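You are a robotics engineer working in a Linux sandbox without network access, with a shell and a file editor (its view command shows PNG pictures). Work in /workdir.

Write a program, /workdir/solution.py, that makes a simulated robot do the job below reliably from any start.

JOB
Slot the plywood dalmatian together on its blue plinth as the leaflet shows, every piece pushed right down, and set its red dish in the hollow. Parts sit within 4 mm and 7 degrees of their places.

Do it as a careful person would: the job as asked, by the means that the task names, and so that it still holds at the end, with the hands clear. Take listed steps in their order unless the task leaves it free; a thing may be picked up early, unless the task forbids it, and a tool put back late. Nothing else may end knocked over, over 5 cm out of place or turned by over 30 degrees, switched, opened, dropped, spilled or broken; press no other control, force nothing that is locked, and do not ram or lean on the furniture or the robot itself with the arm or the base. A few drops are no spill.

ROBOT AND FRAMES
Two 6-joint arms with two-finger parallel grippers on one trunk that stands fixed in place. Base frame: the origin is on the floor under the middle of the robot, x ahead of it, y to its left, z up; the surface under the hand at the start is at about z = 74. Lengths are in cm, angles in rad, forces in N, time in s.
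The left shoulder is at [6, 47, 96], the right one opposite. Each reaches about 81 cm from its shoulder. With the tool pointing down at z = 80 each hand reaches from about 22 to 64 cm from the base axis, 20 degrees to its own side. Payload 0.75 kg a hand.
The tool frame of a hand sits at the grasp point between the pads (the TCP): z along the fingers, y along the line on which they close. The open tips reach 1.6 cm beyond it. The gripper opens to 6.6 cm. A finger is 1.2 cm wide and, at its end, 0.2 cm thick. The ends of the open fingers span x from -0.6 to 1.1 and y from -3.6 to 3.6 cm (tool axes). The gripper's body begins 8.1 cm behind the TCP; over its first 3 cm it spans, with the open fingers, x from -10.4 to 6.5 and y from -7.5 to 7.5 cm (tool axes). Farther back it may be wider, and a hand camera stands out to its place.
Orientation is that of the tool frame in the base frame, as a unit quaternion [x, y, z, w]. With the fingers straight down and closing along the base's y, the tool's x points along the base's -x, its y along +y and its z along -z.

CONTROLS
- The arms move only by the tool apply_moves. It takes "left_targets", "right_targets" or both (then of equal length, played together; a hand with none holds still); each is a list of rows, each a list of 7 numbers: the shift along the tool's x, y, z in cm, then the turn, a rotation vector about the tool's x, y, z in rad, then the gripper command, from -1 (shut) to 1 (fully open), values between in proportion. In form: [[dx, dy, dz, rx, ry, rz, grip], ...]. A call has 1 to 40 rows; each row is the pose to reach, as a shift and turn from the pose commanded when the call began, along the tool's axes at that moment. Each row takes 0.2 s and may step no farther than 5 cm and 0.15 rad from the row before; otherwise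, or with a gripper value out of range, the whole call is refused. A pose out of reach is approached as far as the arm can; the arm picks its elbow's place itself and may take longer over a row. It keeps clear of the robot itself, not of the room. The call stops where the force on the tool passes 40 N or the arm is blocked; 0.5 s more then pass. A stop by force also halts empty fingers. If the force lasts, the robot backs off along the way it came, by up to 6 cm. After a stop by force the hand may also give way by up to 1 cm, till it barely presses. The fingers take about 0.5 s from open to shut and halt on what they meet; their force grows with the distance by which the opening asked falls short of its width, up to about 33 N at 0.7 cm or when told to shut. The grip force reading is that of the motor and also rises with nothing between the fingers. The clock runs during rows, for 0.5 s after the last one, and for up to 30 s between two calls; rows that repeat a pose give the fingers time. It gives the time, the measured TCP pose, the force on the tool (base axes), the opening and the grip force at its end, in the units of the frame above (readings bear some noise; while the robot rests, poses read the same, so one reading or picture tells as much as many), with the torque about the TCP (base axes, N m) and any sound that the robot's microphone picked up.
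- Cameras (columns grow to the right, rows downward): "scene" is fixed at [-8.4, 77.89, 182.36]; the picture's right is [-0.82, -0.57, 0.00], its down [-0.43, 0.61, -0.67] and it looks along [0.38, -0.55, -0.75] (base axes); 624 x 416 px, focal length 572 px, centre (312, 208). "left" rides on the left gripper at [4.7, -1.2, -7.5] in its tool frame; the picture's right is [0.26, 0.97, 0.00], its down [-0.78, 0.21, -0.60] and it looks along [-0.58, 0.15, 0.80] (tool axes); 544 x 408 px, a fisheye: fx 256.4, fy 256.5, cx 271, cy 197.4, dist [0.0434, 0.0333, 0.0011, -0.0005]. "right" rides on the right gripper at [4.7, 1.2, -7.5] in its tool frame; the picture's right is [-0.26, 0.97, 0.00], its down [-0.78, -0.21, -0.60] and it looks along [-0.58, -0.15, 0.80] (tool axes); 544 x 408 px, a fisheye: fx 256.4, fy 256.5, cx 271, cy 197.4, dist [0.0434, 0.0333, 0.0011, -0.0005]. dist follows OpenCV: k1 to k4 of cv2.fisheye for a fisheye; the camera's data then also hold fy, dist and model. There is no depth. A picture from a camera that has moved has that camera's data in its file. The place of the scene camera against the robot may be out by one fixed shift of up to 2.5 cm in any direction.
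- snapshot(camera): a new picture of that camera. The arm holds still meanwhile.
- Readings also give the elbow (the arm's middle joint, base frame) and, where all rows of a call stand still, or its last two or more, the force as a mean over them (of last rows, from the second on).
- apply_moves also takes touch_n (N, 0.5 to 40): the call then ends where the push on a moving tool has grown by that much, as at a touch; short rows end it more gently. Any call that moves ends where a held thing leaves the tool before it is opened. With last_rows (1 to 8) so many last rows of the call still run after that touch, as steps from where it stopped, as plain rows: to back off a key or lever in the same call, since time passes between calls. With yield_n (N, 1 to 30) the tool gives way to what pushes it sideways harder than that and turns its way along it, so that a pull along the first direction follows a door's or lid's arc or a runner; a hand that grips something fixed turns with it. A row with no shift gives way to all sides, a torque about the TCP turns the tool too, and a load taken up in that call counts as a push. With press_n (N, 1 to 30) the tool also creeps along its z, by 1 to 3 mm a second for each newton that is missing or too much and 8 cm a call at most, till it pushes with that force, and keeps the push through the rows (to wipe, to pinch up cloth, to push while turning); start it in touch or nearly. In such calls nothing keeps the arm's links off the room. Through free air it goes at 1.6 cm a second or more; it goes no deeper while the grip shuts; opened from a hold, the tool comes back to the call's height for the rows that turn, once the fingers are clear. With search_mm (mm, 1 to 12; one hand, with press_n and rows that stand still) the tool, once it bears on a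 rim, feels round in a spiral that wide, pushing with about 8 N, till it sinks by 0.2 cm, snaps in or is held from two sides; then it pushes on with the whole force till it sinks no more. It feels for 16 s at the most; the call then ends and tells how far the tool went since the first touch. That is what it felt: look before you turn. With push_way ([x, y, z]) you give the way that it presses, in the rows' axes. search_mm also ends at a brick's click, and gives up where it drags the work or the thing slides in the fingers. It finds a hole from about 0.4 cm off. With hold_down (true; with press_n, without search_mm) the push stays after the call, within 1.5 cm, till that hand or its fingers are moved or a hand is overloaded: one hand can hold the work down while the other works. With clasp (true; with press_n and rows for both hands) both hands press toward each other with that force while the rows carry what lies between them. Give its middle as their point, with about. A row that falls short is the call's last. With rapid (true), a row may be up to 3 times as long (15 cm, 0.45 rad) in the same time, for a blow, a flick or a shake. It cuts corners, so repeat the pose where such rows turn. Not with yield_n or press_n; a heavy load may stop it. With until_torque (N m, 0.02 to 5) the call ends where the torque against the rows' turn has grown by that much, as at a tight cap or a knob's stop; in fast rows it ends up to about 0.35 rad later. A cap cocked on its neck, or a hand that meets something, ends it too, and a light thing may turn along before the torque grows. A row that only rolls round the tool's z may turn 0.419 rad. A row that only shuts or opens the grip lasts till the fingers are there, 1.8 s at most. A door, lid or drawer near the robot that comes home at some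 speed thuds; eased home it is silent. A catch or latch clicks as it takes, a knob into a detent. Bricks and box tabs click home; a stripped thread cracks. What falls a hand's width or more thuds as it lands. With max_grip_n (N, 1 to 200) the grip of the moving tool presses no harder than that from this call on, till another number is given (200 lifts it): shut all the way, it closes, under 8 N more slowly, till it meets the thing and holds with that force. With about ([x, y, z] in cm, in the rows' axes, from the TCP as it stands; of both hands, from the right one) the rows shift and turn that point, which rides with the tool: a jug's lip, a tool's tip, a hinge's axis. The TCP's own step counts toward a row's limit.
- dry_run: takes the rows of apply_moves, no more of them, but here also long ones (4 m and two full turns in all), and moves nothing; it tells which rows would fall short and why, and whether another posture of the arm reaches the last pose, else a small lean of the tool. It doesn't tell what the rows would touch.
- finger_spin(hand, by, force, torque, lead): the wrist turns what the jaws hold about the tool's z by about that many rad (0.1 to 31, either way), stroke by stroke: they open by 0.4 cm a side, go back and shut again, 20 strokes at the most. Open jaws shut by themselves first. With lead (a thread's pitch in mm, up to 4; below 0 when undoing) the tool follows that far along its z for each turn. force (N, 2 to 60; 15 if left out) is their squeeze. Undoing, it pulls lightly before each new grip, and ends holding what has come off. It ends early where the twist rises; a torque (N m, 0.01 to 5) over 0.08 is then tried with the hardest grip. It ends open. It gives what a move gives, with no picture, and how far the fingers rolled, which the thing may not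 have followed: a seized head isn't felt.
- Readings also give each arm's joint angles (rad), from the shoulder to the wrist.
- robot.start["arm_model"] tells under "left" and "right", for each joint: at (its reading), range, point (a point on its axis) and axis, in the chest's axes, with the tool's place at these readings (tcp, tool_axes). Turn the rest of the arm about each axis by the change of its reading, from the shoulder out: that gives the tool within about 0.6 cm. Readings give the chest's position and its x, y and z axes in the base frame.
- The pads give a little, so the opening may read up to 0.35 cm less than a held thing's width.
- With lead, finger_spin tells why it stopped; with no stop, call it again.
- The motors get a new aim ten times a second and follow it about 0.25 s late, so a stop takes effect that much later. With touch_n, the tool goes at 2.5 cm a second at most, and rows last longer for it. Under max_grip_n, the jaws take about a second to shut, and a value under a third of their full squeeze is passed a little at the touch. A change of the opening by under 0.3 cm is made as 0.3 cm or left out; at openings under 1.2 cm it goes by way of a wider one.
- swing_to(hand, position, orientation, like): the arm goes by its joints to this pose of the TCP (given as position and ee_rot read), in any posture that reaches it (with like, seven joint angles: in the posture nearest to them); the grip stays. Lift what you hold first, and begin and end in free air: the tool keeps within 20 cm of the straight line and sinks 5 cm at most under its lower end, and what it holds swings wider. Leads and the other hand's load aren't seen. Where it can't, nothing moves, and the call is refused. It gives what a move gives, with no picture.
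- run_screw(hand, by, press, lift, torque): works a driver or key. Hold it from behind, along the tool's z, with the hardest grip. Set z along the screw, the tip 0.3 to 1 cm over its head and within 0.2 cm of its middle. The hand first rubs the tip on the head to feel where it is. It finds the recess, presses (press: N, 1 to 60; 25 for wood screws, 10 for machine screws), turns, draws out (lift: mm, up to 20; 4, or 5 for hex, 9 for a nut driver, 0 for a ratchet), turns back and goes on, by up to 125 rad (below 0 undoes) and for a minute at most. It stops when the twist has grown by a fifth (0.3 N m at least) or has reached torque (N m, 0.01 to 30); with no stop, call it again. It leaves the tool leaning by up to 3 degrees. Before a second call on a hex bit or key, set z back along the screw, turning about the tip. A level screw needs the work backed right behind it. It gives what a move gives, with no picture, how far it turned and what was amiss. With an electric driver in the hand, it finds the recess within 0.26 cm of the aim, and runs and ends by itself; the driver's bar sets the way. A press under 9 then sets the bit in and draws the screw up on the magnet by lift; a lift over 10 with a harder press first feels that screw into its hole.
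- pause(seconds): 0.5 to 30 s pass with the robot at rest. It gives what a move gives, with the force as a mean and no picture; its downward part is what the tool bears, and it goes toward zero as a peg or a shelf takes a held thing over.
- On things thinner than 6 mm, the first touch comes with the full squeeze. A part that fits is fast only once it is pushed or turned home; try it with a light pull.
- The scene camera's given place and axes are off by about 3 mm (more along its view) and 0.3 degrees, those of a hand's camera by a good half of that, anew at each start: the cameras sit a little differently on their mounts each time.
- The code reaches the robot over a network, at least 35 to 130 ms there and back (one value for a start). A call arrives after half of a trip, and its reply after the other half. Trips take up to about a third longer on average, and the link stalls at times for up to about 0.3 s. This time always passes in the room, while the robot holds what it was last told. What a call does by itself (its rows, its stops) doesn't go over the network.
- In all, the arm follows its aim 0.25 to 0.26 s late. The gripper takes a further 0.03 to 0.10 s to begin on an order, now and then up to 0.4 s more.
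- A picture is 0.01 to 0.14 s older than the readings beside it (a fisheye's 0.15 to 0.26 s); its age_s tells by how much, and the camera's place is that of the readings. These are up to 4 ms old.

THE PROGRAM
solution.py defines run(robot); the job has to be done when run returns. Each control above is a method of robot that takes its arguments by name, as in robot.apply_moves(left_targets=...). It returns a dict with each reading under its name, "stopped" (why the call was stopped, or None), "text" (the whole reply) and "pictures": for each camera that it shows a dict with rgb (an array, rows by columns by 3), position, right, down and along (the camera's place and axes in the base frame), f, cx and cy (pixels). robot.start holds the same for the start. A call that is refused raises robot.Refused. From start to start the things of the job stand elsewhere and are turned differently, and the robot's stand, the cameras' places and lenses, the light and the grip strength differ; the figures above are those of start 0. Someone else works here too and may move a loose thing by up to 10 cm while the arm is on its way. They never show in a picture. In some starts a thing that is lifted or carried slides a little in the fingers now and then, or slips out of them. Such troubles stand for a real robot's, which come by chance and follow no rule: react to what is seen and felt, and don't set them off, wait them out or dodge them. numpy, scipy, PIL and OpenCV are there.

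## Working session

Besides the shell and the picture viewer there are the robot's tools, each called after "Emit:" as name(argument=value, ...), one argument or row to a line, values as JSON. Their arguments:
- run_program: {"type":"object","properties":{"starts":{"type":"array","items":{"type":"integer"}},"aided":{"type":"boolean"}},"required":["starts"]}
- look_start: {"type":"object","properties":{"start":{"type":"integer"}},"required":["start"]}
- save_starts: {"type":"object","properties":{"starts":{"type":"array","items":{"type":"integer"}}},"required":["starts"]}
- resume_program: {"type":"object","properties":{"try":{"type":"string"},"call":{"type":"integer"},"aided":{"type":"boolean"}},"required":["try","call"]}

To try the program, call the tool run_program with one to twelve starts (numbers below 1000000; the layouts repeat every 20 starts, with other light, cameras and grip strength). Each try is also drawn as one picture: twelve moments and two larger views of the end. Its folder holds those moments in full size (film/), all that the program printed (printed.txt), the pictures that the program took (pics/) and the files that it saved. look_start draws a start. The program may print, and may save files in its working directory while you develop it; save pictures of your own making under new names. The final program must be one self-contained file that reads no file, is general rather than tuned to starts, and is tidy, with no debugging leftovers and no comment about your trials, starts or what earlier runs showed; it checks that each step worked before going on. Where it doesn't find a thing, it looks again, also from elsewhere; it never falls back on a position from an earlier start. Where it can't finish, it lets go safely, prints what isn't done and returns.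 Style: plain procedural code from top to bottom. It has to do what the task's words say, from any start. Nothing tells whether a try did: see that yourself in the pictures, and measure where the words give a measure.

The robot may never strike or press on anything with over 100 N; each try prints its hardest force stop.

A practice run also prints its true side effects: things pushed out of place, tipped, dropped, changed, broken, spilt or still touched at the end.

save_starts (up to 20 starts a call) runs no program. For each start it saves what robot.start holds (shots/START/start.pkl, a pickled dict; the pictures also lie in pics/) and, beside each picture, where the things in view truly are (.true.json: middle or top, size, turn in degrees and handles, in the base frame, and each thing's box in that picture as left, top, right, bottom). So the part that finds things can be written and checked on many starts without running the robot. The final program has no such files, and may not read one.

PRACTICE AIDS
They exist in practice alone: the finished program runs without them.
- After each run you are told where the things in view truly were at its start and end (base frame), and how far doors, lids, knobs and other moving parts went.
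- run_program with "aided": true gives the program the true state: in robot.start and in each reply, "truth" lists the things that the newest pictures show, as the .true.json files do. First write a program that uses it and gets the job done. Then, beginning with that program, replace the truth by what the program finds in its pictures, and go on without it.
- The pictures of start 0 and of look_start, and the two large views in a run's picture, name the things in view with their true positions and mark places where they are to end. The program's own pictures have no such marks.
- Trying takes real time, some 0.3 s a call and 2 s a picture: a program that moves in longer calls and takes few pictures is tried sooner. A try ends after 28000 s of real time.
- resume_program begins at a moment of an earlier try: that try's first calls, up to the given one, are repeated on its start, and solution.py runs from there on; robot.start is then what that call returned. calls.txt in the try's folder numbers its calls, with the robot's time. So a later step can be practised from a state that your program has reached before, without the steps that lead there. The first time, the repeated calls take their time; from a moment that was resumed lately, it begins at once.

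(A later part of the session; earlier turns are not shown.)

```bash
cd /workdir && cat dev/p6_plan.py dev/p7_push.py
```

```text
# ---------------------------------------------------------------- reach and room

JOINT_RANGE = np.array([(-3, 3), (-1.7, 1.7), (0, 2.8), (-2.8, 2.8), (0.25, 2.1), (-2.9, 2.9)])
HAND_BOXES = [((2.8, -3.5, -11), (7.0, 3.5, -6.8)), ((-10.4, -7.5, -11.1), (6.5, 7.5, -8.1)),
              ((-5, -5, -25), (5, 5, -11))]
FINGER_BOXES = [((-0.25, -0.55, 0.9), (1.05, 0.55, 1.7)), ((-0.7, -1, -0.3), (1.35, 1, 0.9)),
                ((-1.3, -1.55, -1.7), (1.7, 1.55, -0.3)), ((-1.8, -2.1, -3.2), (2.1, 2.1, -1.7)),
                ((-2.8, -3.6, -8.1), (2.8, 3.6, -3.2))]
FOREARM_RADIUS = 4.5
OUT_OF_REACH = 300
CORNERS = np.array([(x, y, z) for x in (0, 1) for y in (0, 1) for z in (0, 1)])


def raised(T, cm):
    return pose((0, 0, cm)) @ T


def spare_reach(hand, T):
    """How much farther the arm could stretch at this pose, or these poses; negative if a joint can't do it."""
    q = joints_to(hand, T)
    spare = spare_room(hand, T @ inv(nudge(WORLD['x'][BLOCK[hand]][6:])))
    return np.where(((q > JOINT_RANGE[:, 0]) & (q < JOINT_RANGE[:, 1])).all(-1), spare, np.minimum(spare, 0) - 5)


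def outer_points(kind):
    shape = SHAPES[kind]
    if kind in ('plinth', 'rack'):
        u, v = np.meshgrid(*np.linspace(shape['low'], shape['high'], 16).T[:2])
        return np.c_[u.ravel(), v.ravel(), np.full(u.size, shape['high'][2])]
    line = along_outline(shape['outline'], 0.8)[0]
    return np.c_[line, np.full(len(line), 1.2 if kind == 'dish' else 0)]


OUTER_POINTS = {kind: outer_points(kind) for kind in SHAPES}


def cloud_of(placed):
    """Points on these (name, pose) pairs."""
    return np.concatenate([apply(T, OUTER_POINTS[kind_of(name)]) for name, T in placed] + [[(0, 0, -999)]])


def cloud_now():
    return cloud_of([(name, pose_of(name)) for name in things()])


def finger_boxes(opening):
    return [(np.add(low, (0, -opening / 2, 0)), np.add(high, (0, opening / 2, 0))) for low, high in FINGER_BOXES]


def distance(T, boxes, cloud):
    """The least distance from these boxes, given in the frame T, to the points."""
    low, high = np.array(boxes, float).transpose(1, 0, 2)
    points = apply(inv(T), cloud)[:, None]
    beyond = np.maximum(low - points, points - high)
    return (np.linalg.norm(np.maximum(beyond, 0), axis=2) + np.minimum(beyond.max(2), 0)).min()


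def off_leaflet(points):
    return 0.9 * (WORLD['back'] - points[..., 0]) + 0.43 * (points[..., 2] - TABLE_Z)


def room(T, boxes, cloud):
    """The least distance from these boxes, given in the frame T, to the points, the table and the leaflet."""
    corners = apply(T, np.concatenate([low + CORNERS * np.subtract(high, low) for low, high in boxes]))
    return min(distance(T, boxes, cloud), corners[:, 2].min() - TABLE_Z, off_leaflet(corners).min())


def arm_room(hand, T, cloud, boxes=()):
    """The room round the forearm, the hand's body and these further boxes, were the tool at T."""
    elbow, wrist = chain(hand, joints_for(hand, T))[1][2:4]
    along = np.clip((cloud - elbow) @ (wrist - elbow) / FOREARM ** 2, 0, 1)
    forearm = np.linalg.norm(cloud - elbow - along[:, None] * (wrist - elbow), axis=1).min() - FOREARM_RADIUS
    return min(forearm, room(T, HAND_BOXES + list(boxes), cloud))


def room_now(hand, T, cloud):
    """The room round the arm and what it holds, were the tool at T."""
    least = arm_room(hand, T, cloud, finger_boxes(max(ARMS[hand]['opening'], ARMS[hand]['grip'])))
    for name in pieces_on(hand):
        shape = SHAPES[kind_of(name)]
        least = min(least, room(T @ PIECES[name]['pose'], [(shape['low'], shape['high'])], cloud))
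    return least


def shadowed(cloud):
    """The points and others straight below them: what a hand that comes from above has to keep clear of."""
    return np.concatenate([cloud - (0, 0, depth) for depth in np.arange(0, 22, 2)])


def within_reach(hand, T):
    """The pose, drawn level toward the shoulder as far as the arm needs."""
    T = T.copy()
    for _ in range(60):
        if spare_stretch(hand, T) > 0.7:
            break
        T[:2, 3] -= 0.5 * unit(wrist_of(hand, T)[:2])
    return T


def leaned_in(hand, T):
    """The pose, leaned about the fingertips toward the shoulder by the few degrees that the arm may need."""
    tip = pose(apply(T, FINGERTIP))
    for _ in range(6):
        if min(spare_reach(hand, T), spare_reach(hand, raised(T, 4))) > 0.8:
            break
        axis = np.cross(unit(wrist_of(hand, T) * (1, 1, 0)), (0, 0, 1))
        T = tip @ nudge(np.r_[0, 0, 0, np.radians(axis)]) @ inv(tip) @ T
    return T


def clear_above(hand, T, cm):
    """The lowest pose, at least this far above T, that the arm reaches with room round the hand."""
    cloud = cloud_now()
    for height in cm + np.arange(12):
        above = within_reach(hand, raised(T, height))
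        if arm_room(hand, above, cloud, finger_boxes(ARMS[hand]['grip'])) > -0.3:
            break
    return above


def straight(hand, A, B, step=2.0):
    """Joint readings along the straight line from one true pose of the tool to another."""
    d = gap(A, B)
    n = int(max(np.linalg.norm(d[:3]) / step, np.linalg.norm(d[3:]) / 0.1)) + 1
    return [joints_to(hand, A @ nudge(d * k / n)) for k in range(1, n + 1)]


def go(robot, hand, T, step=2.0, **options):
    return follow(robot, hand, straight(hand, tool_now(hand), T, step), **options)


def travel(robot, hand, goal):
    """Goes up, across and down to the goal, as low as keeps the hand and its load clear of things."""
    start, cloud = tool_now(hand), cloud_now()
    ends = [(T[:2, 3], room_now(hand, T, cloud)) for T in (start, goal)]
    best = (np.inf, None)
    for rise in (0, 2, 4, 7, 10, 14, 18):
        A, B = (within_reach(hand, raised(T, max(start[2, 3], goal[2, 3]) + rise - T[2, 3])) for T in (start, goal))
        a, b = joints_to(hand, A), joints_to(hand, B)
        n = int(max(np.abs(b - a)[:3].max() / 0.06, np.abs(b - a).max() / 0.11)) + 1
        path = straight(hand, start, A) + list(np.linspace(a, b, n + 1)[1:]) + straight(hand, B, goal)
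        path, lack = list(np.minimum(path, JOINT_RANGE[:, 1])), 0
        for q in path + list(np.add(path[1:], path[:-1]) / 2):
            T = true_tool(hand, q)
            wanted = min([2.5] + [there - 0.3 + 0.6 * np.linalg.norm(T[:2, 3] - at) for at, there in ends])
            lack += max(wanted - room_now(hand, T, cloud), 0) ** 2
        best = min(best, (lack + rise / 50, path), key=lambda item: item[0])
        if lack < 0.05:
            break
    if best[0] > 1: DEBUG('TIGHT', hand, best[0], [round(float(e[1]), 1) for e in ends], len(LOG))
    arrived = follow(robot, hand, best[1])
    if arrived and np.linalg.norm(gap(goal, tool_now(hand))[:3]) > 1.2:
        go(robot, hand, goal)
    return np.linalg.norm(gap(goal, tool_now(hand))[:3]) < 1.5


def approach(robot, hand, T, near):
    """Travels to a pose unless the tool is already near it."""
    if np.linalg.norm(gap(T, tool_now(hand)) * (1, 1, 1, 8, 8, 8)) > near:
        travel(robot, hand, T)


def glide(robot, hand, T, points, hop=0.0, **options):
    """A short slow move that brings these points of the tool where they are with the tool at T.

    A slight turn is left as it is. With a hop the tool comes from that far above, so that its joints go on
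    without turning back when it is lowered next.
    """
    now, pivot = tool_now(hand), pose(np.mean(points, 0))
    d = gap(now @ pivot, T @ pivot)
    allowed = 0.015 / np.ptp(points, axis=0).max(initial=2)
    d[3:] *= np.clip(1 - allowed / max(np.linalg.norm(d[3:]), 1e-9), 0, 1)
    T = now @ pivot @ nudge(d) @ inv(pivot)
    path = straight(hand, now, raised(T, hop), 0.6 if hop else 0.25)
    return follow(robot, hand, path + (straight(hand, raised(T, hop), T, 0.25) if hop else []), **options)


def settle(robot, hand, T, points, tolerance, tries=4, **options):
    """Corrects until these points of the tool are within the tolerance of where they are with the tool at T."""
    for attempt in range(tries):
        miss = apply(T, points) - apply(tool_now(hand), points)
        if np.abs(miss * (1, 1, 0.4)).max() < tolerance * (1 + attempt / tries):
            return
        glide(robot, hand, T, points, **options)


# ---------------------------------------------------------------- choosing grips

def grips_for(name, table=GRIPS):
    """Poses of the tool in the piece's own axes, each with its tilt."""
    if name == 'dish':
        tools = [(leaning((0, 0, 0.35), bearing, tilt), tilt) for bearing in range(0, 360, 20) for tilt in (10, 20, 30)]
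    else:
        grips = table[kind_of(name)]
        grips = grips if name in LENGTHWISE else grips + [(-u, v, -way) for u, v, way in grips]
        tools = [(pose(rotation=UPRIGHT.T) @ leaning((u, 0, v), 90 - 90 * way, tilt), tilt)
                 for u, v, way in grips for tilt in range(5, 55, 5)]
    return [(T @ pose(-FINGERTIP), tilt) for T, tilt in tools]


def set_later(name):
    """Points on the pieces that stand on the plinth and come after this one in the leaflet."""
    return cloud_of([(other, pose_of(other)) for other in list(STEPS)[list(STEPS).index(name) + 1:] if is_set(other)])


def lift_clear(name, grip):
    """How far above its grip the hand has to be for the fingertips to clear the piece and those set later beside it."""
    top = 1.2 if name == 'dish' else SHAPES[kind_of(name)]['high'][1]
    tip = apply(grip, FINGERTIP)[2 if name == 'dish' else 1]
    later = set_later(name) - apply(pose_of(name) @ grip, FINGERTIP)
    return later[np.hypot(*later[:, :2].T) < 5, 2].max(initial=top - tip - 1.5) + 2.5


def ways_to_place(name):
    """The grips that suit both the rack and the dog so far, each with the piece's seat on the plinth."""
    hand, order = hand_for(name), list(STEPS)
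    earlier = order[:order.index(name)]
    on_rack = cloud_of([(other, pose_of(other)) for other in things([hand + ' rack']) if other not in earlier + [name]])
    on_dog = cloud_of([(other, seated(other)) for other in earlier] + [('plinth', np.eye(4))])
    boxes = HAND_BOXES + FINGER_BOXES[3:]
    ways = []
    for grip, tilt in grips_for(name):
        T = pose_of(name) @ grip
        reach = min(spare_reach(hand, T), spare_reach(hand, raised(T, lift_clear(name, grip))))
        free = min(room(T, boxes, on_rack), distance(T, HAND_BOXES, cloud_of([(name, pose_of(name))])))
        if PIECES[name]['on'] == 'table':
            free = min(free, room(T, finger_boxes(FULL_OPENING), shadowed(cloud_now())) + 0.5, 5 - 20 * abs(T[2, 1]))
        for way in range(0, 360, 20) if name == 'dish' else (1,) if name in LENGTHWISE else (1, -1):
            seat = seated(name, way)
            if free > 0.5 and reach > -1.5 and distance(seat @ grip, boxes, on_dog) > 0.5:
                ways.append({'grip': grip, 'seat': seat, 'tilt': tilt, 'reach': max(reach, 1 + reach / 3)})
    return ways


def regrip(name):
    """A grip on a set piece that the arm reaches clear of the pieces set after it, or None."""
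    hand, later, best = hand_for(name), shadowed(set_later(name)), (-0.3, None)
    others = np.r_[later, cloud_of([(other, pose_of(other)) for other in things() if other != name])]
    for grip, tilt in [(PIECES[name]['grip'], 25)] + (grips_for(name, LATE_GRIPS) if name in LATE_GRIPS else []):
        T = pose_of(name) @ grip
        reach = spare_reach(hand, T)
        free = min(room(T, finger_boxes(clearing(name)), later), arm_room(hand, T, others), reach / 4, 0.6)
        if reach > 0:
            best = max(best, (free - abs(tilt - 25) / 100, grip), key=lambda item: item[0])
    return best[1]


def strain(name, way, plinth, spare=spare_reach):
    """How hard a way of placing the piece is for the arm, with the plinth at this pose or these poses."""
    reach = way['reach']
    for height in (0, JOINTS[kind_of(name)][1][0] + 1.2):
        reach = np.minimum(reach, spare(hand_for(name), plinth @ raised(way['seat'] @ way['grip'], height)))
    return (12 * np.exp(-np.maximum(reach, 0) / 2) + (OUT_OF_REACH - 20 * np.minimum(reach, 0)) * (reach < 0.5)
            + abs(way['tilt'] - 25) / 10 + 0.4 * max(15 - way['tilt'], 0) + 0.1 * abs(way['grip'][0, 3]))


def best_way(name):
    """The grip and seat that the arm reaches with most ease and room, or None."""
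    hand, plinth, best = hand_for(name), board_pose('plinth'), (OUT_OF_REACH, None)
    racks, dog = (cloud_of([(other, pose_of(other)) for other in things(boards) if other != name])
                  for boards in (RACKS, ['plinth']))
    for cost, way in sorted(((strain(name, way, plinth), way) for way in ways_to_place(name)), key=lambda item: item[0]):
        if cost > best[0]:
            break
        free = min(arm_room(hand, plinth @ way['seat'] @ way['grip'], racks),
                   arm_room(hand, pose_of(name) @ way['grip'], shadowed(dog)))
        if free > 0.3:
            best = min(best, (cost + 4 * max(2.5 - free, 0), way), key=lambda item: item[0])
    return best[1]


# ---------------------------------------------------------------- sliding the plinth within reach of both arms

PLACE_LOW, PLACE_STEP, PLACE_COUNT = np.array([14, -20, 0]), np.array([1, 1, np.pi / 36]), (54, 52, 72)
SPACE_LOW, SPACE_COUNT = np.array([-15, -55, TABLE_Z]), (120, 125, 30)
HEADINGS = 24
OVERHANG = 4.5
PUSH_HEIGHT = 1.5
STAND_OFF = 1.0
NOWHERE = (150, 0, 0)
RACK_BLOCKS = np.concatenate([BLOCK[rack] for rack in RACKS])

# Where the shut fingertips may push on the plinth's sides: u, v and the outward bearing.
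CONTACTS = ([(u, 6.5 * s, 90 * s) for u in (-13.3, -10, -7, -4.5, -2, 0, 2, 4.5, 7, 10, 13.3) for s in (1, -1)]
            + [(15 * s, v, 90 - 90 * s) for v in (-5.2, -2.6, 0, 2.6, 5.2) for s in (1, -1)])


def stance_for(out, along, roll=0):
    """The shut tool against a side that faces +x, its wrist leaning outward and along the side by these slopes."""
    T = leaning((0, 0, 0), bearing_of((out, along)), np.degrees(np.arctan(np.hypot(out, along))))
    T = T @ pose(rotation=turn('z', roll)) @ pose(-FINGERTIP)
    hull = apply(T, np.r_[FINGER_HULLS[0], FINGER_HULLS[0] * (1, -1, 1)])
    points = np.linspace(hull[:, None], hull[None], 50).reshape(-1, 3)
    return pose((-points[points[:, 2] < 2.8 - PUSH_HEIGHT, 0].min(), 0, 0)) @ T


# In the awkward stances a finger's slanted flank bears on the plinth's top edge and presses the plinth down.
GOOD_STANCES = ([stance_for(*slopes) for slopes in [(0.45, 0), (0.45, 0.5), (0.45, -0.5), (0.25, 0), (0.75, 0),
                                                    (0.4, 0.25), (0.4, -0.25), (0.45, 0.75), (0.45, -0.75)]]
                + [stance_for(out, 0, roll) for out in (0.45, 0.3) for roll in (60, -60, 110, -110)])
STANCES = GOOD_STANCES + [stance_for(out, side * along) for out, along in [
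    (-0.01, 0), (0.2, 0.35), (0.25, 0.8), (0, 0.5), (-0.2, 0), (-0.2, 0.4), (-0.4, 0), (-0.4, 0.4)]
    for side in (1, -1)[:1 + (along > 0)]]
PUSHERS = [(hand, stance) for stance in STANCES for hand in HANDS]


# The stages of the work: the last piece on the plinth in each, and the cost of a push then.
STAGES = {'dish': 8.0, 'tail': 15.0, 'ears': 60.0}


def stage_before(name):
    order = list(STEPS)
    return 'dish' if name == 'dish' else 'tail' if order.index(name) <= order.index('head') else 'ears'


def contact_pose(contact, off=0.0):
    """The frame of a contact on the plinth's side, x outward."""
    u, v, bearing = contact
    return pose((u, v, PUSH_HEIGHT - 1.4), turn('z', bearing)) @ pose((off, 0, 0))


def slide_of(contact, length):
    """How the plinth moves (u, v, yaw) when it is pushed that far at this contact."""
    u, v, bearing = contact
    force = -turn('z', bearing)[:2, 0]
    angle = length * (0.089 if bearing % 180 else 0.07) * np.tanh((u * force[1] - v * force[0]) / 11)
    return np.r_[turn('z', np.degrees(angle / 2))[:2, :2] @ force * length * np.sinc(angle / 2 / np.pi), angle]


def shifted(places, slide):
    c, s = np.cos(places[..., 2]), np.sin(places[..., 2])
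    return places + np.stack([c * slide[0] - s * slide[1], s * slide[0] + c * slide[1], 0 * c + slide[2]], -1)


def leeway(places):
    """How far the plinth at these places is from the racks, the leaflet, the robot and too much overhang."""
    x, y, yaw = places.T
    (a, b), (p, q) = SHAPES['plinth']['high'][:2], SHAPES['rack']['high'][:2]
    span = a * np.abs(np.cos(yaw)) + b * np.abs(np.sin(yaw))
    least = np.min([WORLD['back'] - x - span, x - WORLD['front'] - np.maximum(span - OVERHANG, 4), x - span - 15.5], 0)
    for rack in RACKS:
        rx, ry, turned = WORLD['x'][BLOCK[rack]]
        c, s = np.abs(np.cos(yaw - turned)), np.abs(np.sin(yaw - turned))
        apart = [np.abs((x - rx) * np.cos(angle) + (y - ry) * np.sin(angle)) - width for angle, width in [
            (yaw, a + p * c + q * s), (yaw + np.pi / 2, b + p * s + q * c),
            (turned, p + a * c + b * s), (turned + np.pi / 2, q + a * s + b * c)]]
        least = np.minimum(least, np.max(apart, 0))
    return least


def pusher_map():
    """For each outward heading and place of the fingertips, a bit for each pusher that can stand there."""
    space = np.stack(np.indices(SPACE_COUNT), -1) + SPACE_LOW
    free = np.ones(SPACE_COUNT, bool)
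    cells = np.round(cloud_of([(name, pose_of(name)) for name in things(RACKS)])[:-1] - SPACE_LOW).astype(int)
    free[tuple(np.clip(cells, 0, np.subtract(SPACE_COUNT, 1)).T)] = False
    clear = np.minimum(ndimage.distance_transform_edt(free), off_leaflet(space))
    nx, ny = SPACE_COUNT[0] - 40, SPACE_COUNT[1] - 40
    tips = space[20:-20, 20:-20, 0] + (0, 0, PUSH_HEIGHT)
    hull = np.concatenate([np.mgrid[[slice(a, b, 1j * (int((b - a) / 3) + 2)) for a, b in zip(*box)]].reshape(3, -1).T
                           for box in HAND_BOXES[:2] + FINGER_BOXES])
    bits = np.zeros((HEADINGS, nx, ny), np.int64)
    for heading in range(HEADINGS):
        for k, stance in enumerate(STANCES):
            T = pose(rotation=turn('z', heading * 360 / HEADINGS)) @ stance
            cells = np.unique(np.round(apply(T, hull) + (20, 20, PUSH_HEIGHT)).astype(int), axis=0)
            roomy = np.min([clear[i:i + nx, j:j + ny, max(z, 0)] for i, j, z in cells], 0) > 1.2
            tools = np.tile(T, (roomy.sum(), 1, 1))
            tools[:, :3, 3] += tips[roomy]
            for hand in HANDS:
                bits[heading][roomy] |= (spare_reach(hand, tools) > 1.2) * (1 << 2 * k + HANDS.index(hand))
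    return bits


def pushers_at(places, contact, off):
    bits = PLAN['bits']
    x, y, yaw = shifted(places, np.r_[contact_pose(contact, off)[:2, 3], np.radians(contact[2])]).T
    i, j = (np.clip(np.round(value - low - 20).astype(int), 0, n - 1)
            for value, low, n in zip((x, y), SPACE_LOW, bits.shape[1:]))
    return bits[np.round(yaw / (2 * np.pi) * HEADINGS).astype(int) % HEADINGS, i, j]


def clear_of_dog(stage):
    """For each contact, a bit for each pusher that comes down to it without touching the dog."""
    built = list(STEPS)[1:list(STEPS).index(stage) + 1]
    dog = shadowed(cloud_of([(name, seated(name)) for name in built])[::2])
    return {contact: sum(3 << 2 * k for k, stance in enumerate(STANCES)
                         if distance(contact_pose(contact) @ stance, HAND_BOXES + FINGER_BOXES, dog) > 1.2)
            for contact in CONTACTS}


CLEAR_OF_DOG = {stage: clear_of_dog(stage) for stage in STAGES}


def strokes_from(places, stage, stride, least_leeway):
    """Every push from these places: the stroke, which places allow it, where it leads, its cost and its pushers."""
    at_first = leeway(places)
    for contact in CONTACTS:
        pushers = CLEAR_OF_DOG[stage][contact] & pushers_at(places, contact, STAND_OFF)
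        k = np.nonzero(pushers)[0]
        pushers, before, cost = pushers[k], at_first[k], np.full(len(k), STAGES[stage])
        for length in np.arange(stride, 12.1, stride):
            after = shifted(places[k], slide_of(contact, length))
            pushers, spare = pushers & pushers_at(after, contact, 0), leeway(after)
            awkward = pushers % 4 ** len(GOOD_STANCES) == 0
            cost = cost + stride * (0.4 + 0.7 * awkward + 1.7 * np.maximum(0.8 + 0.1 * length - spare, 0) ** 2)
            good = (pushers > 0) & (spare > np.minimum(before - 0.1, least_leeway))
            k, pushers, before, cost = k[good], pushers[good], spare[good], cost[good]
            yield (contact, length), k, after[good], cost, pushers


def blend(places):
    """The matrix that interpolates the plan's values to these places. The last value stands for blocked places."""
    at, numbers = (places - PLACE_LOW) / PLACE_STEP, PLAN['numbers']
    low = np.floor(at).astype(int)
    cells = np.array([numbers[np.ravel_multi_index((low + corner).T, PLACE_COUNT, mode=('clip', 'clip', 'wrap'))]
                      for corner in CORNERS]).T
    weights = np.array([np.abs(1 - corner - (at - low)).prod(1) for corner in CORNERS], np.float32).T * (cells >= 0)
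    weights += 1e-5
    weights /= weights.sum(1, keepdims=True)
    return sparse.csr_matrix((weights.ravel(), cells.ravel() % (numbers.max() + 2), 8 * np.arange(len(places) + 1)),
                             (len(places), numbers.max() + 2))


def hardship(name, places):
    plinths, ways = flat_pose('plinth', places), PLAN['ways'][name]
    return 7 * np.min([strain(name, way, plinths, spare_room) for way in ways] + [np.full(len(places), 3e3)], 0)


def plan_pushes(names):
    """For each of these steps and each place of the plinth, the least cost of all pushes and steps from there on."""
    places = np.indices(PLACE_COUNT).reshape(3, -1).T * PLACE_STEP + PLACE_LOW
    free = leeway(places) > 0
    places, numbers = np.r_[places[free], [NOWHERE]], np.where(free, np.cumsum(free) - 1, -1).astype(np.int32)
    PLAN.update(bits=pusher_map(), numbers=numbers, racks=WORLD['x'][RACK_BLOCKS], ways={}, before={}, after={},
                barred=[])
    value, stage = 3 * np.maximum(1 - leeway(places), 0) ** 2, None
    for name in reversed(names):
        if stage_before(name) != stage:
            stage = stage_before(name)
            edges = [(k, blend(after), cost) for _, k, after, cost, _ in strokes_from(places, stage, 1.5, 0) if len(k)]
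        PLAN['ways'][name], PLAN['after'][name] = ways_to_place(name)[::17 if name == 'dish' else 1], value
        value = value + hardship(name, places)
        for _ in range(12):
            previous = value.copy()
            for k, leads, cost in edges:
                value[k] = np.minimum(value[k], cost + leads @ value)
            if (previous - value).max() < 2:
                break
        PLAN['before'][name] = value
    for axis in (1, 2):
        PLAN['bits'] |= np.roll(PLAN['bits'], 1, axis) | np.roll(PLAN['bits'], -1, axis)


def stroke_path(place, stroke, stance):
    """The tool's poses for a push: above its start, at its start, along it, drawn back, and above its end."""
    contact, length = stroke
    steps = round(length + 10 * abs(slide_of(*stroke)[2]))
    plinths = [flat_pose('plinth', shifted(place, slide_of(contact, s))) for s in np.linspace(0, length, steps + 1)]
    first, last = (plinths[k] @ contact_pose(contact, STAND_OFF) @ stance for k in (0, -1))
    return [raised(first, 3.5), first] + [T @ contact_pose(contact) @ stance for T in plinths] + [last, raised(last, 3)]


def next_push(name, last_hand):
    """The hand, stroke and stance of the best push before this step, or None if the plinth is best left alone."""
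    places, value = WORLD['x'][None, BLOCK['plinth']], PLAN['before'][name]
    stay = hardship(name, places) + blend(places) @ PLAN['after'][name]
    options = []
    for stroke, k, after, cost, pushers in strokes_from(places, stage_before(name), 0.75, -0.5):
        if len(k):
            cost = cost + blend(after) @ value
            options += [(cost[0] + 2 * (hand != last_hand) + 0.1 * number, hand, stroke, stance)
                        for number, (hand, stance) in enumerate(PUSHERS) if pushers[0] >> number & 1 and cost < stay]
    racks = cloud_of([(other, pose_of(other)) for other in things(RACKS)])
    dog = cloud_of([(other, pose_of(other)) for other in pieces_on('plinth')])
    for cost, hand, stroke, stance in sorted(options, key=lambda option: option[0]):
        path = stroke_path(places[0], stroke, stance)
        if ((hand, stroke[0]) not in PLAN['barred'] and spare_reach(hand, np.array(path)).min() > 0.5
                and all(arm_room(hand, T, racks, FINGER_BOXES) > 0.4 for T in path)
                and all(arm_room(hand, T, dog) > 0.7 for T in path[:3])):
            here = blend(places).indices
            value[here] = np.maximum(value[here], cost + 5)
            return hand, stroke, stance
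    return None
```

```bash
cd /workdir && sed -n 1,330p dev/p8_build.py
```

```text
# ---------------------------------------------------------------- looking

SLOT_PLAY = np.r_[0.1, 0.05, 0.05, np.radians([1.0, 0.5, 0.7])]
SEAT_PLAY = np.r_[0.04, 0.04, 0.04, np.radians([0.8, 1.5, 0.6])]
NECK_PLAY = np.r_[0.04, 0.04, 0.04, np.radians([1.4, 1.5, 1.4])]
UNSEATED = np.r_[0.12, 0.4, 0.12, np.radians([1.5, 3, 2])]
TILTED = np.r_[0.12, 0.12, 0.2, np.radians([3, 3, 0.2])]
TRUST = np.array([0.8, 0.5, 0.8, 0.8, 1, 0.6])
PINCH = pose((0.4, 0, 0.8))

# How a held piece is sought: from which pose, swung how far, within what shift and turn, and at what handicap.
SLIDES = [('pose', 0, 0.1, 1.5, 0), ('grasped', 0, 0.1, 1.5, 0.02), ('pose', 0, 0.1, 6, 0.04), ('pose', 0, 0.3, 6, 0.1),
          ('pose', 0, 0.8, 12, 0.16), ('grasped', -40, 0.5, 7.5, 0.16), ('grasped', 40, 0.5, 7.5, 0.16)]

# Places from which the left hand overlooks the table, with its swing and tilt; the right hand mirrors them.
VIEWPOINTS = [((38, 32, 104), 0, -10), ((30, 14, 103), -30, 10), ((36, 4, 100), -50, 15), ((40, 14, 102), 10, -5),
              ((30, 36, 108), 10, 10), ((28, 22, 110), -10, 10), ((44, 30, 108), -30, -5), ((30, 8, 108), -20, 0)]


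def other_hand(hand):
    return 'right' if hand == 'left' else 'left'


def park(robot, hand):
    approach(robot, hand, leaning((24, -38 * SENSE[hand], 104), 180, 0), 5)


def take_turn(robot, hand):
    """Gives this hand the table to itself."""
    park(robot, other_hand(hand))
    WORLD['hand'] = hand


def look_round(robot, hand, viewpoints):
    """Views from one place after another, with the hand and its load above everything on the table."""
    take_turn(robot, hand)
    side, top = -SENSE[hand], cloud_now()[:, 2].max()
    for (x, y, z), swing, tilt in viewpoints:
        T = leaning((x, side * y, z), 180 + side * swing, tilt)
        load = [cloud_of([(name, T @ PIECES[name]['pose'])])[:-1, 2].min() for name in pieces_on(hand)]
        travel(robot, hand, within_reach(hand, raised(T, max(0, top + 3 - min(load + [z - 2])))))
        yield take_view(robot, hand)


def sight(view, board):
    return bool(board in WORLD['known'] and register(view, board)) or detect(view, board)


def find(robot, hand, board):
    """Searches for a board that isn't where it was expected. Tells whether it was found."""
    DEBUG('FIND', board, WORLD['x'][BLOCK[board]] * (1, 1, 57.3))
    loosen(board, 0.5, 2)
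    for looker in (hand, other_hand(hand)) if board == 'plinth' else (hand,):
        for view in look_round(robot, looker, VIEWPOINTS[board == 'plinth':]):
            if sight(view, board):
                DEBUG('FOUND', view, WORLD['x'][BLOCK[board]] * (1, 1, 57.3))
                return True
    return False


def regain(robot, hand, board, rise):
    """Lifts the hand clear and looks for the board from there, then from elsewhere. Tells whether it was found."""
    travel(robot, hand, within_reach(hand, raised(tool_now(hand), rise)))
    return sight(take_view(robot, hand), board) or find(robot, hand, board)


def survey(robot):
    """Finds the plinth, the racks and the table's ends. Tells whether all were found."""
    views = []
    for viewpoints in (VIEWPOINTS[:4], VIEWPOINTS[4:], VIEWPOINTS):
        for hand in HANDS:
            for view in look_round(robot, hand, viewpoints):
                views.append(view)
                for board in (hand + ' rack', 'plinth'):
                    sight(view, board)
        if len(WORLD['known']) == len(BOARDS):
            find_table_ends(views)
            DEBUG('survey', WORLD['x'][24:].reshape(3, 3) * (1, 1, 57.3), WORLD['front'], WORLD['back'])
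            return True
    return False


def see_held(view, name):
    """Fits the held piece to the view and keeps its pose in the hand. Tells whether it was found.

    It is sought as it was last seen and as it was grasped, then farther off, which takes better evidence,
    and if it hardly shows at all, swung round between the pads.
    """
    hand, piece = view['hand'], PIECES[name]
    names = things(hands=[hand])
    k, bodies, tool, best = names.index(name), bodies_of(names), tool_now(hand), (0, None)
    for start, swing, cm, degrees, handicap in SLIDES:
        if best[0] > (0.3 if swing else 0.95 - handicap):
            break
        bodies[k] = (bodies[k][0], tool @ PINCH @ pose(rotation=turn('y', swing)) @ inv(PINCH) @ piece[start])
        sigma = np.r_[cm, 0.1, cm, np.radians([2 if name == 'dish' else 0.5, degrees, 0.5])]
        result = fit(view, camera_now(hand), np.zeros(6), bodies, [k], [(tool @ PINCH, [k], sigma)], degrees > 2)
        result['handicap'] = handicap + swing  # DEBUG
        best = max(best, (share_found(result, [k], 12) - handicap, result), key=lambda item: item[0])
    DEBUG('  held', view, best[1] or result, (best[1] or result)['handicap'], best[0], best[0] > 0.5 and gap(piece['grasped'], inv(tool) @ best[1]['bodies'][k][1]))
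    if best[0] > 0.5:
        piece['pose'] = inv(tool) @ best[1]['bodies'][k][1]
    return best[0] > 0.5


def off_seat(name, T):
    """Shift and turn of a piece at T from its seat, in its own axes at its joints."""
    return gap(PIECES[name]['seat'] @ joint_frame(name), T @ joint_frame(name))


def keep_pose(name, T, trust):
    """Notes how a piece stands on the plinth, trusting each part of its offset so far. It can't be below its seat."""
    off = off_seat(name, T) * trust
    up = 2 if name == 'dish' else 1
    off[up] = max(off[up], 0)
    PIECES[name]['pose'] = PIECES[name]['seat'] @ joint_frame(name) @ nudge(off) @ inv(joint_frame(name))


def off_goal(name, board, goal):
    """How far each of the piece's joints is from the goal, in the board's axes."""
    return apply(inv(board_pose(board)) @ pose_of(name), joint_points(name)) - apply(goal, joint_points(name))


def misfit(name):
    """How far a piece stands above or beside its seat, as a share of what the job allows."""
    off = off_goal(name, 'plinth', PIECES[name]['seat'])
    off[:, 2] = np.maximum(off[:, 2], 0)
    turned = off_seat(name, PIECES[name]['pose'])[3:5 if name == 'dish' else 6]
    return max(np.linalg.norm(off, axis=1).max() / 0.4, np.linalg.norm(turned) / np.radians(7))


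def fault(name):
    """A piece's misfit; for the head also how far it would carry the bone and the ears off to one side."""
    aside = np.abs(apply(PIECES[name]['pose'], HEAD_SLOTS)[:, 1]).max() if name == 'head' else 0
    return max(misfit(name), aside / 0.33)


def play_of(name):
    return TILTED if name == 'dish' else UNSEATED if is_set(name) else SLOT_PLAY


def see_board(view, board, watched=(), doubtful=None):
    """Fits a board and the pieces on it and keeps how they stand. Gives the fit or None.

    A piece that doesn't show where it should is searched for by itself, sooner if it is watched.
    The fit also gives, for each piece, its pose on the board and the share of its edges that was found.
    """
    slack = {name: NECK_PLAY if name in ('collar', 'head') else SEAT_PLAY
             for name in STEPS if board == 'plinth' and is_set(name)}
    slack.update({doubtful: play_of(doubtful)} if doubtful else {})
    result = register(view, board, slack)
    if result is None:
        return None
    bodies, result['found'], result['poses'] = result['bodies'], {}, {}
    for name in slack:
        k, trust = result['names'].index(name), 1 if name == doubtful else TRUST
        found, clear = share_found(result, [k], 12), result['count'][k] > 40
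        for wider in (1, 3):
            if found < (0.7 if name in watched else 0.45 * clear):
                group = loose_group(result['names'], name, bodies[k][1], play_of(name) * wider)
                trial = fit(view, result['camera'], np.zeros(6), bodies, group[1], [group])
                DEBUG('   refit', name, found, wider, share_found(trial, [k], 12), gap(bodies[k][1] @ joint_frame(name), trial['bodies'][k][1] @ joint_frame(name)))
                if share_found(trial, [k], 25) > max(found + 0.05 * (1 + wider), 0.55 + 0.03 * wider):
                    bodies, found, trust = trial['bodies'], share_found(trial, [k], 25), 1
        result['found'][name], result['poses'][name] = found, inv(result['board']) @ bodies[k][1]
        piece = PIECES[name]
        if found > 0.5 and is_set(name):
            keep_pose(name, result['poses'][name], trust)
            piece['amiss'] = fault(name) > piece['allowed'] + 0.15
            if piece['amiss'] and piece['done']: DEBUG('  AMISS', name, view, found, off_seat(name, piece['pose']))
        elif found > 0.5:
            piece['pose'] = result['poses'][name]
        elif clear and found < 0.35:
            piece['amiss'] = True
            DEBUG('  AMISS', name, view, found, result['count'][k])
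    return result


def inspect(robot, name):
    """Looks at a piece from above its grip and, if it shows badly, from either side. Tells whether it is there."""
    hand, board, grip = hand_for(name), PIECES[name]['on'], PIECES[name]['grip']
    for rise, aside, least in ((0, 0, 0.62), (2, 4, 0.55), (2, -4, 0.55), (0, 0, 0.4)):
        take_turn(robot, hand)
        ARMS[hand]['grip'] = FULL_OPENING if name == 'dish' else 2.4
        T = clear_above(hand, pose_of(name) @ grip @ pose((0, aside, 0)), lift_clear(name, grip) + rise)
        approach(robot, hand, T, 2.2)
        view = take_view(robot, hand)
        if board == 'table':
            if spot_dish(view):
                return True
            continue
        result = see_board(view, board, [name], name)
        DEBUG('placed' if board == 'plinth' else 'rack', view, result, result and result['found'][name], result and board == 'plinth' and off_seat(name, result['poses'][name]))
        if result and result['found'][name] > least:
            return True
        if result is None:
            find(robot, hand, board)
    return False


# ---------------------------------------------------------------- pushing the plinth

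def plinth_place():
    return WORLD['x'][BLOCK['plinth']].copy()


def push(robot, hand, stroke, stance):
    """Makes one push with the shut fingertips and sees where the plinth went. Tells whether it was seen."""
    take_turn(robot, hand)
    planned, ARMS[hand]['grip'] = plinth_place(), 0
    travel(robot, hand, stroke_path(planned, stroke, stance)[0])
    if not see_board(take_view(robot, hand), 'plinth'):
        if not find(robot, hand, 'plinth'):
            return False
        if np.abs((plinth_place() - planned) * (1, 1, 15)).max() > 1.5:
            return True
        take_turn(robot, hand)
        travel(robot, hand, stroke_path(plinth_place(), stroke, stance)[0])
    before = plinth_place()
    above, start, *along, back, clear = stroke_path(before, stroke, stance)
    if go(robot, hand, start, 1.0):
        settle(robot, hand, start, [FINGERTIP], 0.3, 3)
    if np.linalg.norm(apply(start, FINGERTIP) - apply(tool_now(hand), FINGERTIP)) < 0.9:
        shove(robot, hand, [joints_to(hand, T) for T in along])
        done = np.argmin([np.linalg.norm(gap(T, tool_now(hand))[:3]) for T in along]) / (len(along) - 1) * stroke[1]
        loosen('plinth', 0.2 + 0.06 * done, 1 + 0.6 * done, shifted(before, slide_of(stroke[0], done)))
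    off = pose(back[:3, 3] - along[-1][:3, 3]) @ tool_now(hand)
    follow(robot, hand, [joints_to(hand, T) for T in (tool_now(hand), off, raised(off, 3))], free=False)
    seen = regain(robot, hand, 'plinth', 9)
    moved = np.linalg.norm((plinth_place() - before)[:2]) > 0.3 * stroke[1]
    PLAN['barred'] = [] if moved else PLAN['barred'] + [(hand, stroke[0])]
    DEBUG('PUSH', len(LOG) - 1, hand, stroke, [k for k, s in enumerate(STANCES) if s is stance], before * (1, 1, 57.3), slide_of(*stroke) * (1, 1, 57.3), np.r_[turn('z', -57.3 * before[2])[:2, :2] @ (plinth_place() - before)[:2], 57.3 * (plinth_place() - before)[2]], leeway(plinth_place()[None]))
    return seen


def arrange(robot, name):
    """Pushes the plinth to where this piece and the later ones can be set. Gives the way to set it, or None."""
    names, fresh = list(STEPS)[list(STEPS).index(name):], False
    for _ in range(40):
        if name not in PLAN.get('before', ()) or np.abs(PLAN['racks'] - WORLD['x'][RACK_BLOCKS]).max() > 1.5:
            plan_pushes(names)
            fresh = True
        chosen = next_push(name, WORLD['hand'])
        if not fresh and (chosen or best_way(name) is None):
            PLAN.clear()
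        elif chosen is None:
            break
        elif not push(robot, *chosen):
            return None
    return best_way(name)


# ---------------------------------------------------------------- taking and setting a piece

CATCH_FORCE = 5.5

# Offsets from the seen place of a slot, to be tried in turn when a piece catches on a rim.
AIMS = 0.11 * np.array([(0, 0), (0, 0), (0, 0), (1, 1), (-1, -1), (1, -1), (-1, 1), (0, 0), (2, 0), (-2, 0), (0, 2), (0, -2)])


def holding(name):
    arm = ARMS[hand_for(name)]
    return arm['grip'] == 0 and arm['opening'] > (3 if name == 'dish' else 0.15)


def clearing(name):
    """An opening that lets go of the piece without touching its neighbours."""
    return 5.8 if name == 'dish' else 1.3 if 'rib' in name else 2.0


def grasp(robot, name):
    """Comes down on the piece and shuts the fingers. Tells whether they hold it."""
    hand, piece, tip = hand_for(name), PIECES[name], pose(FINGERTIP)
    at, grip = pose_of(name), piece['grip'] @ pose((0, -ARMS[hand]['midplane'], 0))
    T = leaned_in(hand, at @ grip)
    above = within_reach(hand, raised(T, lift_clear(name, grip)))
    approach(robot, hand, above, 2.7)
    settle(robot, hand, above, [FINGERTIP], 0.45, 2)
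    if go(robot, hand, T, 1.0):
        settle(robot, hand, T, [FINGERTIP], 0.15)
    DEBUG('at grip', gap(at @ grip, tool_now(hand)))
    if np.abs(gap(T @ tip, tool_now(hand) @ tip)[:3]).max() < 0.6:
        set_grip(robot, hand, 0, max_grip_n=20 if name == 'dish' else 200)
        if piece['on'] in BOARDS:
            loosen(piece['on'], 0.2, 0.6)
        if holding(name):
            # The pads draw the piece to their middle and turn it parallel to them.
            off = gap(at @ grip @ tip, tool_now(hand) @ tip) * (1, 0, 1, 0, 1, 0)
            held = inv(grip @ tip @ nudge(off) @ inv(tip))
            piece.update(on=hand, pose=held, grasped=held, done=False)
            return True
    DEBUG('NO GRASP', ARMS[hand]['opening'])
    set_grip(robot, hand, clearing(name))
    go(robot, hand, above, 1.0, free=False)
    return False


def pick(robot, name):
    """Lifts the piece out of its slot and sees how it sits in the fingers. Tells whether it has slid far in them."""
    hand, piece = hand_for(name), PIECES[name]
    if not grasp(robot, name):
        return False
    for _ in range(2):
        go(robot, hand, raised(tool_now(hand), 2.5), 0.6, free=False)
        DEBUG('opening', ARMS[hand]['opening'])
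        if not (holding(name) and see_held(take_view(robot, hand), name)):
            return False
        if np.linalg.norm(apply(piece['grasped'] @ inv(piece['pose']), FINGERTIP) - FINGERTIP) < 0.7:
            if name != 'dish':
                ARMS[hand]['midplane'] = apply(piece['pose'] @ piece['grip'], FINGERTIP)[1]
            return False
    return True


def tool_for(name, board, goal, height=0.0):
    """The tool's pose that has the held piece this high above the goal, a pose on the board."""
    return raised(board_pose(board) @ goal @ inv(PIECES[name]['pose']), height)


def held_points(name):
    return apply(PIECES[name]['pose'], joint_points(name))


def rims_of(name, board):
    return JOINTS[kind_of(name)][1] if board == 'plinth' else [1.2]


def past_rims(name, board):
```

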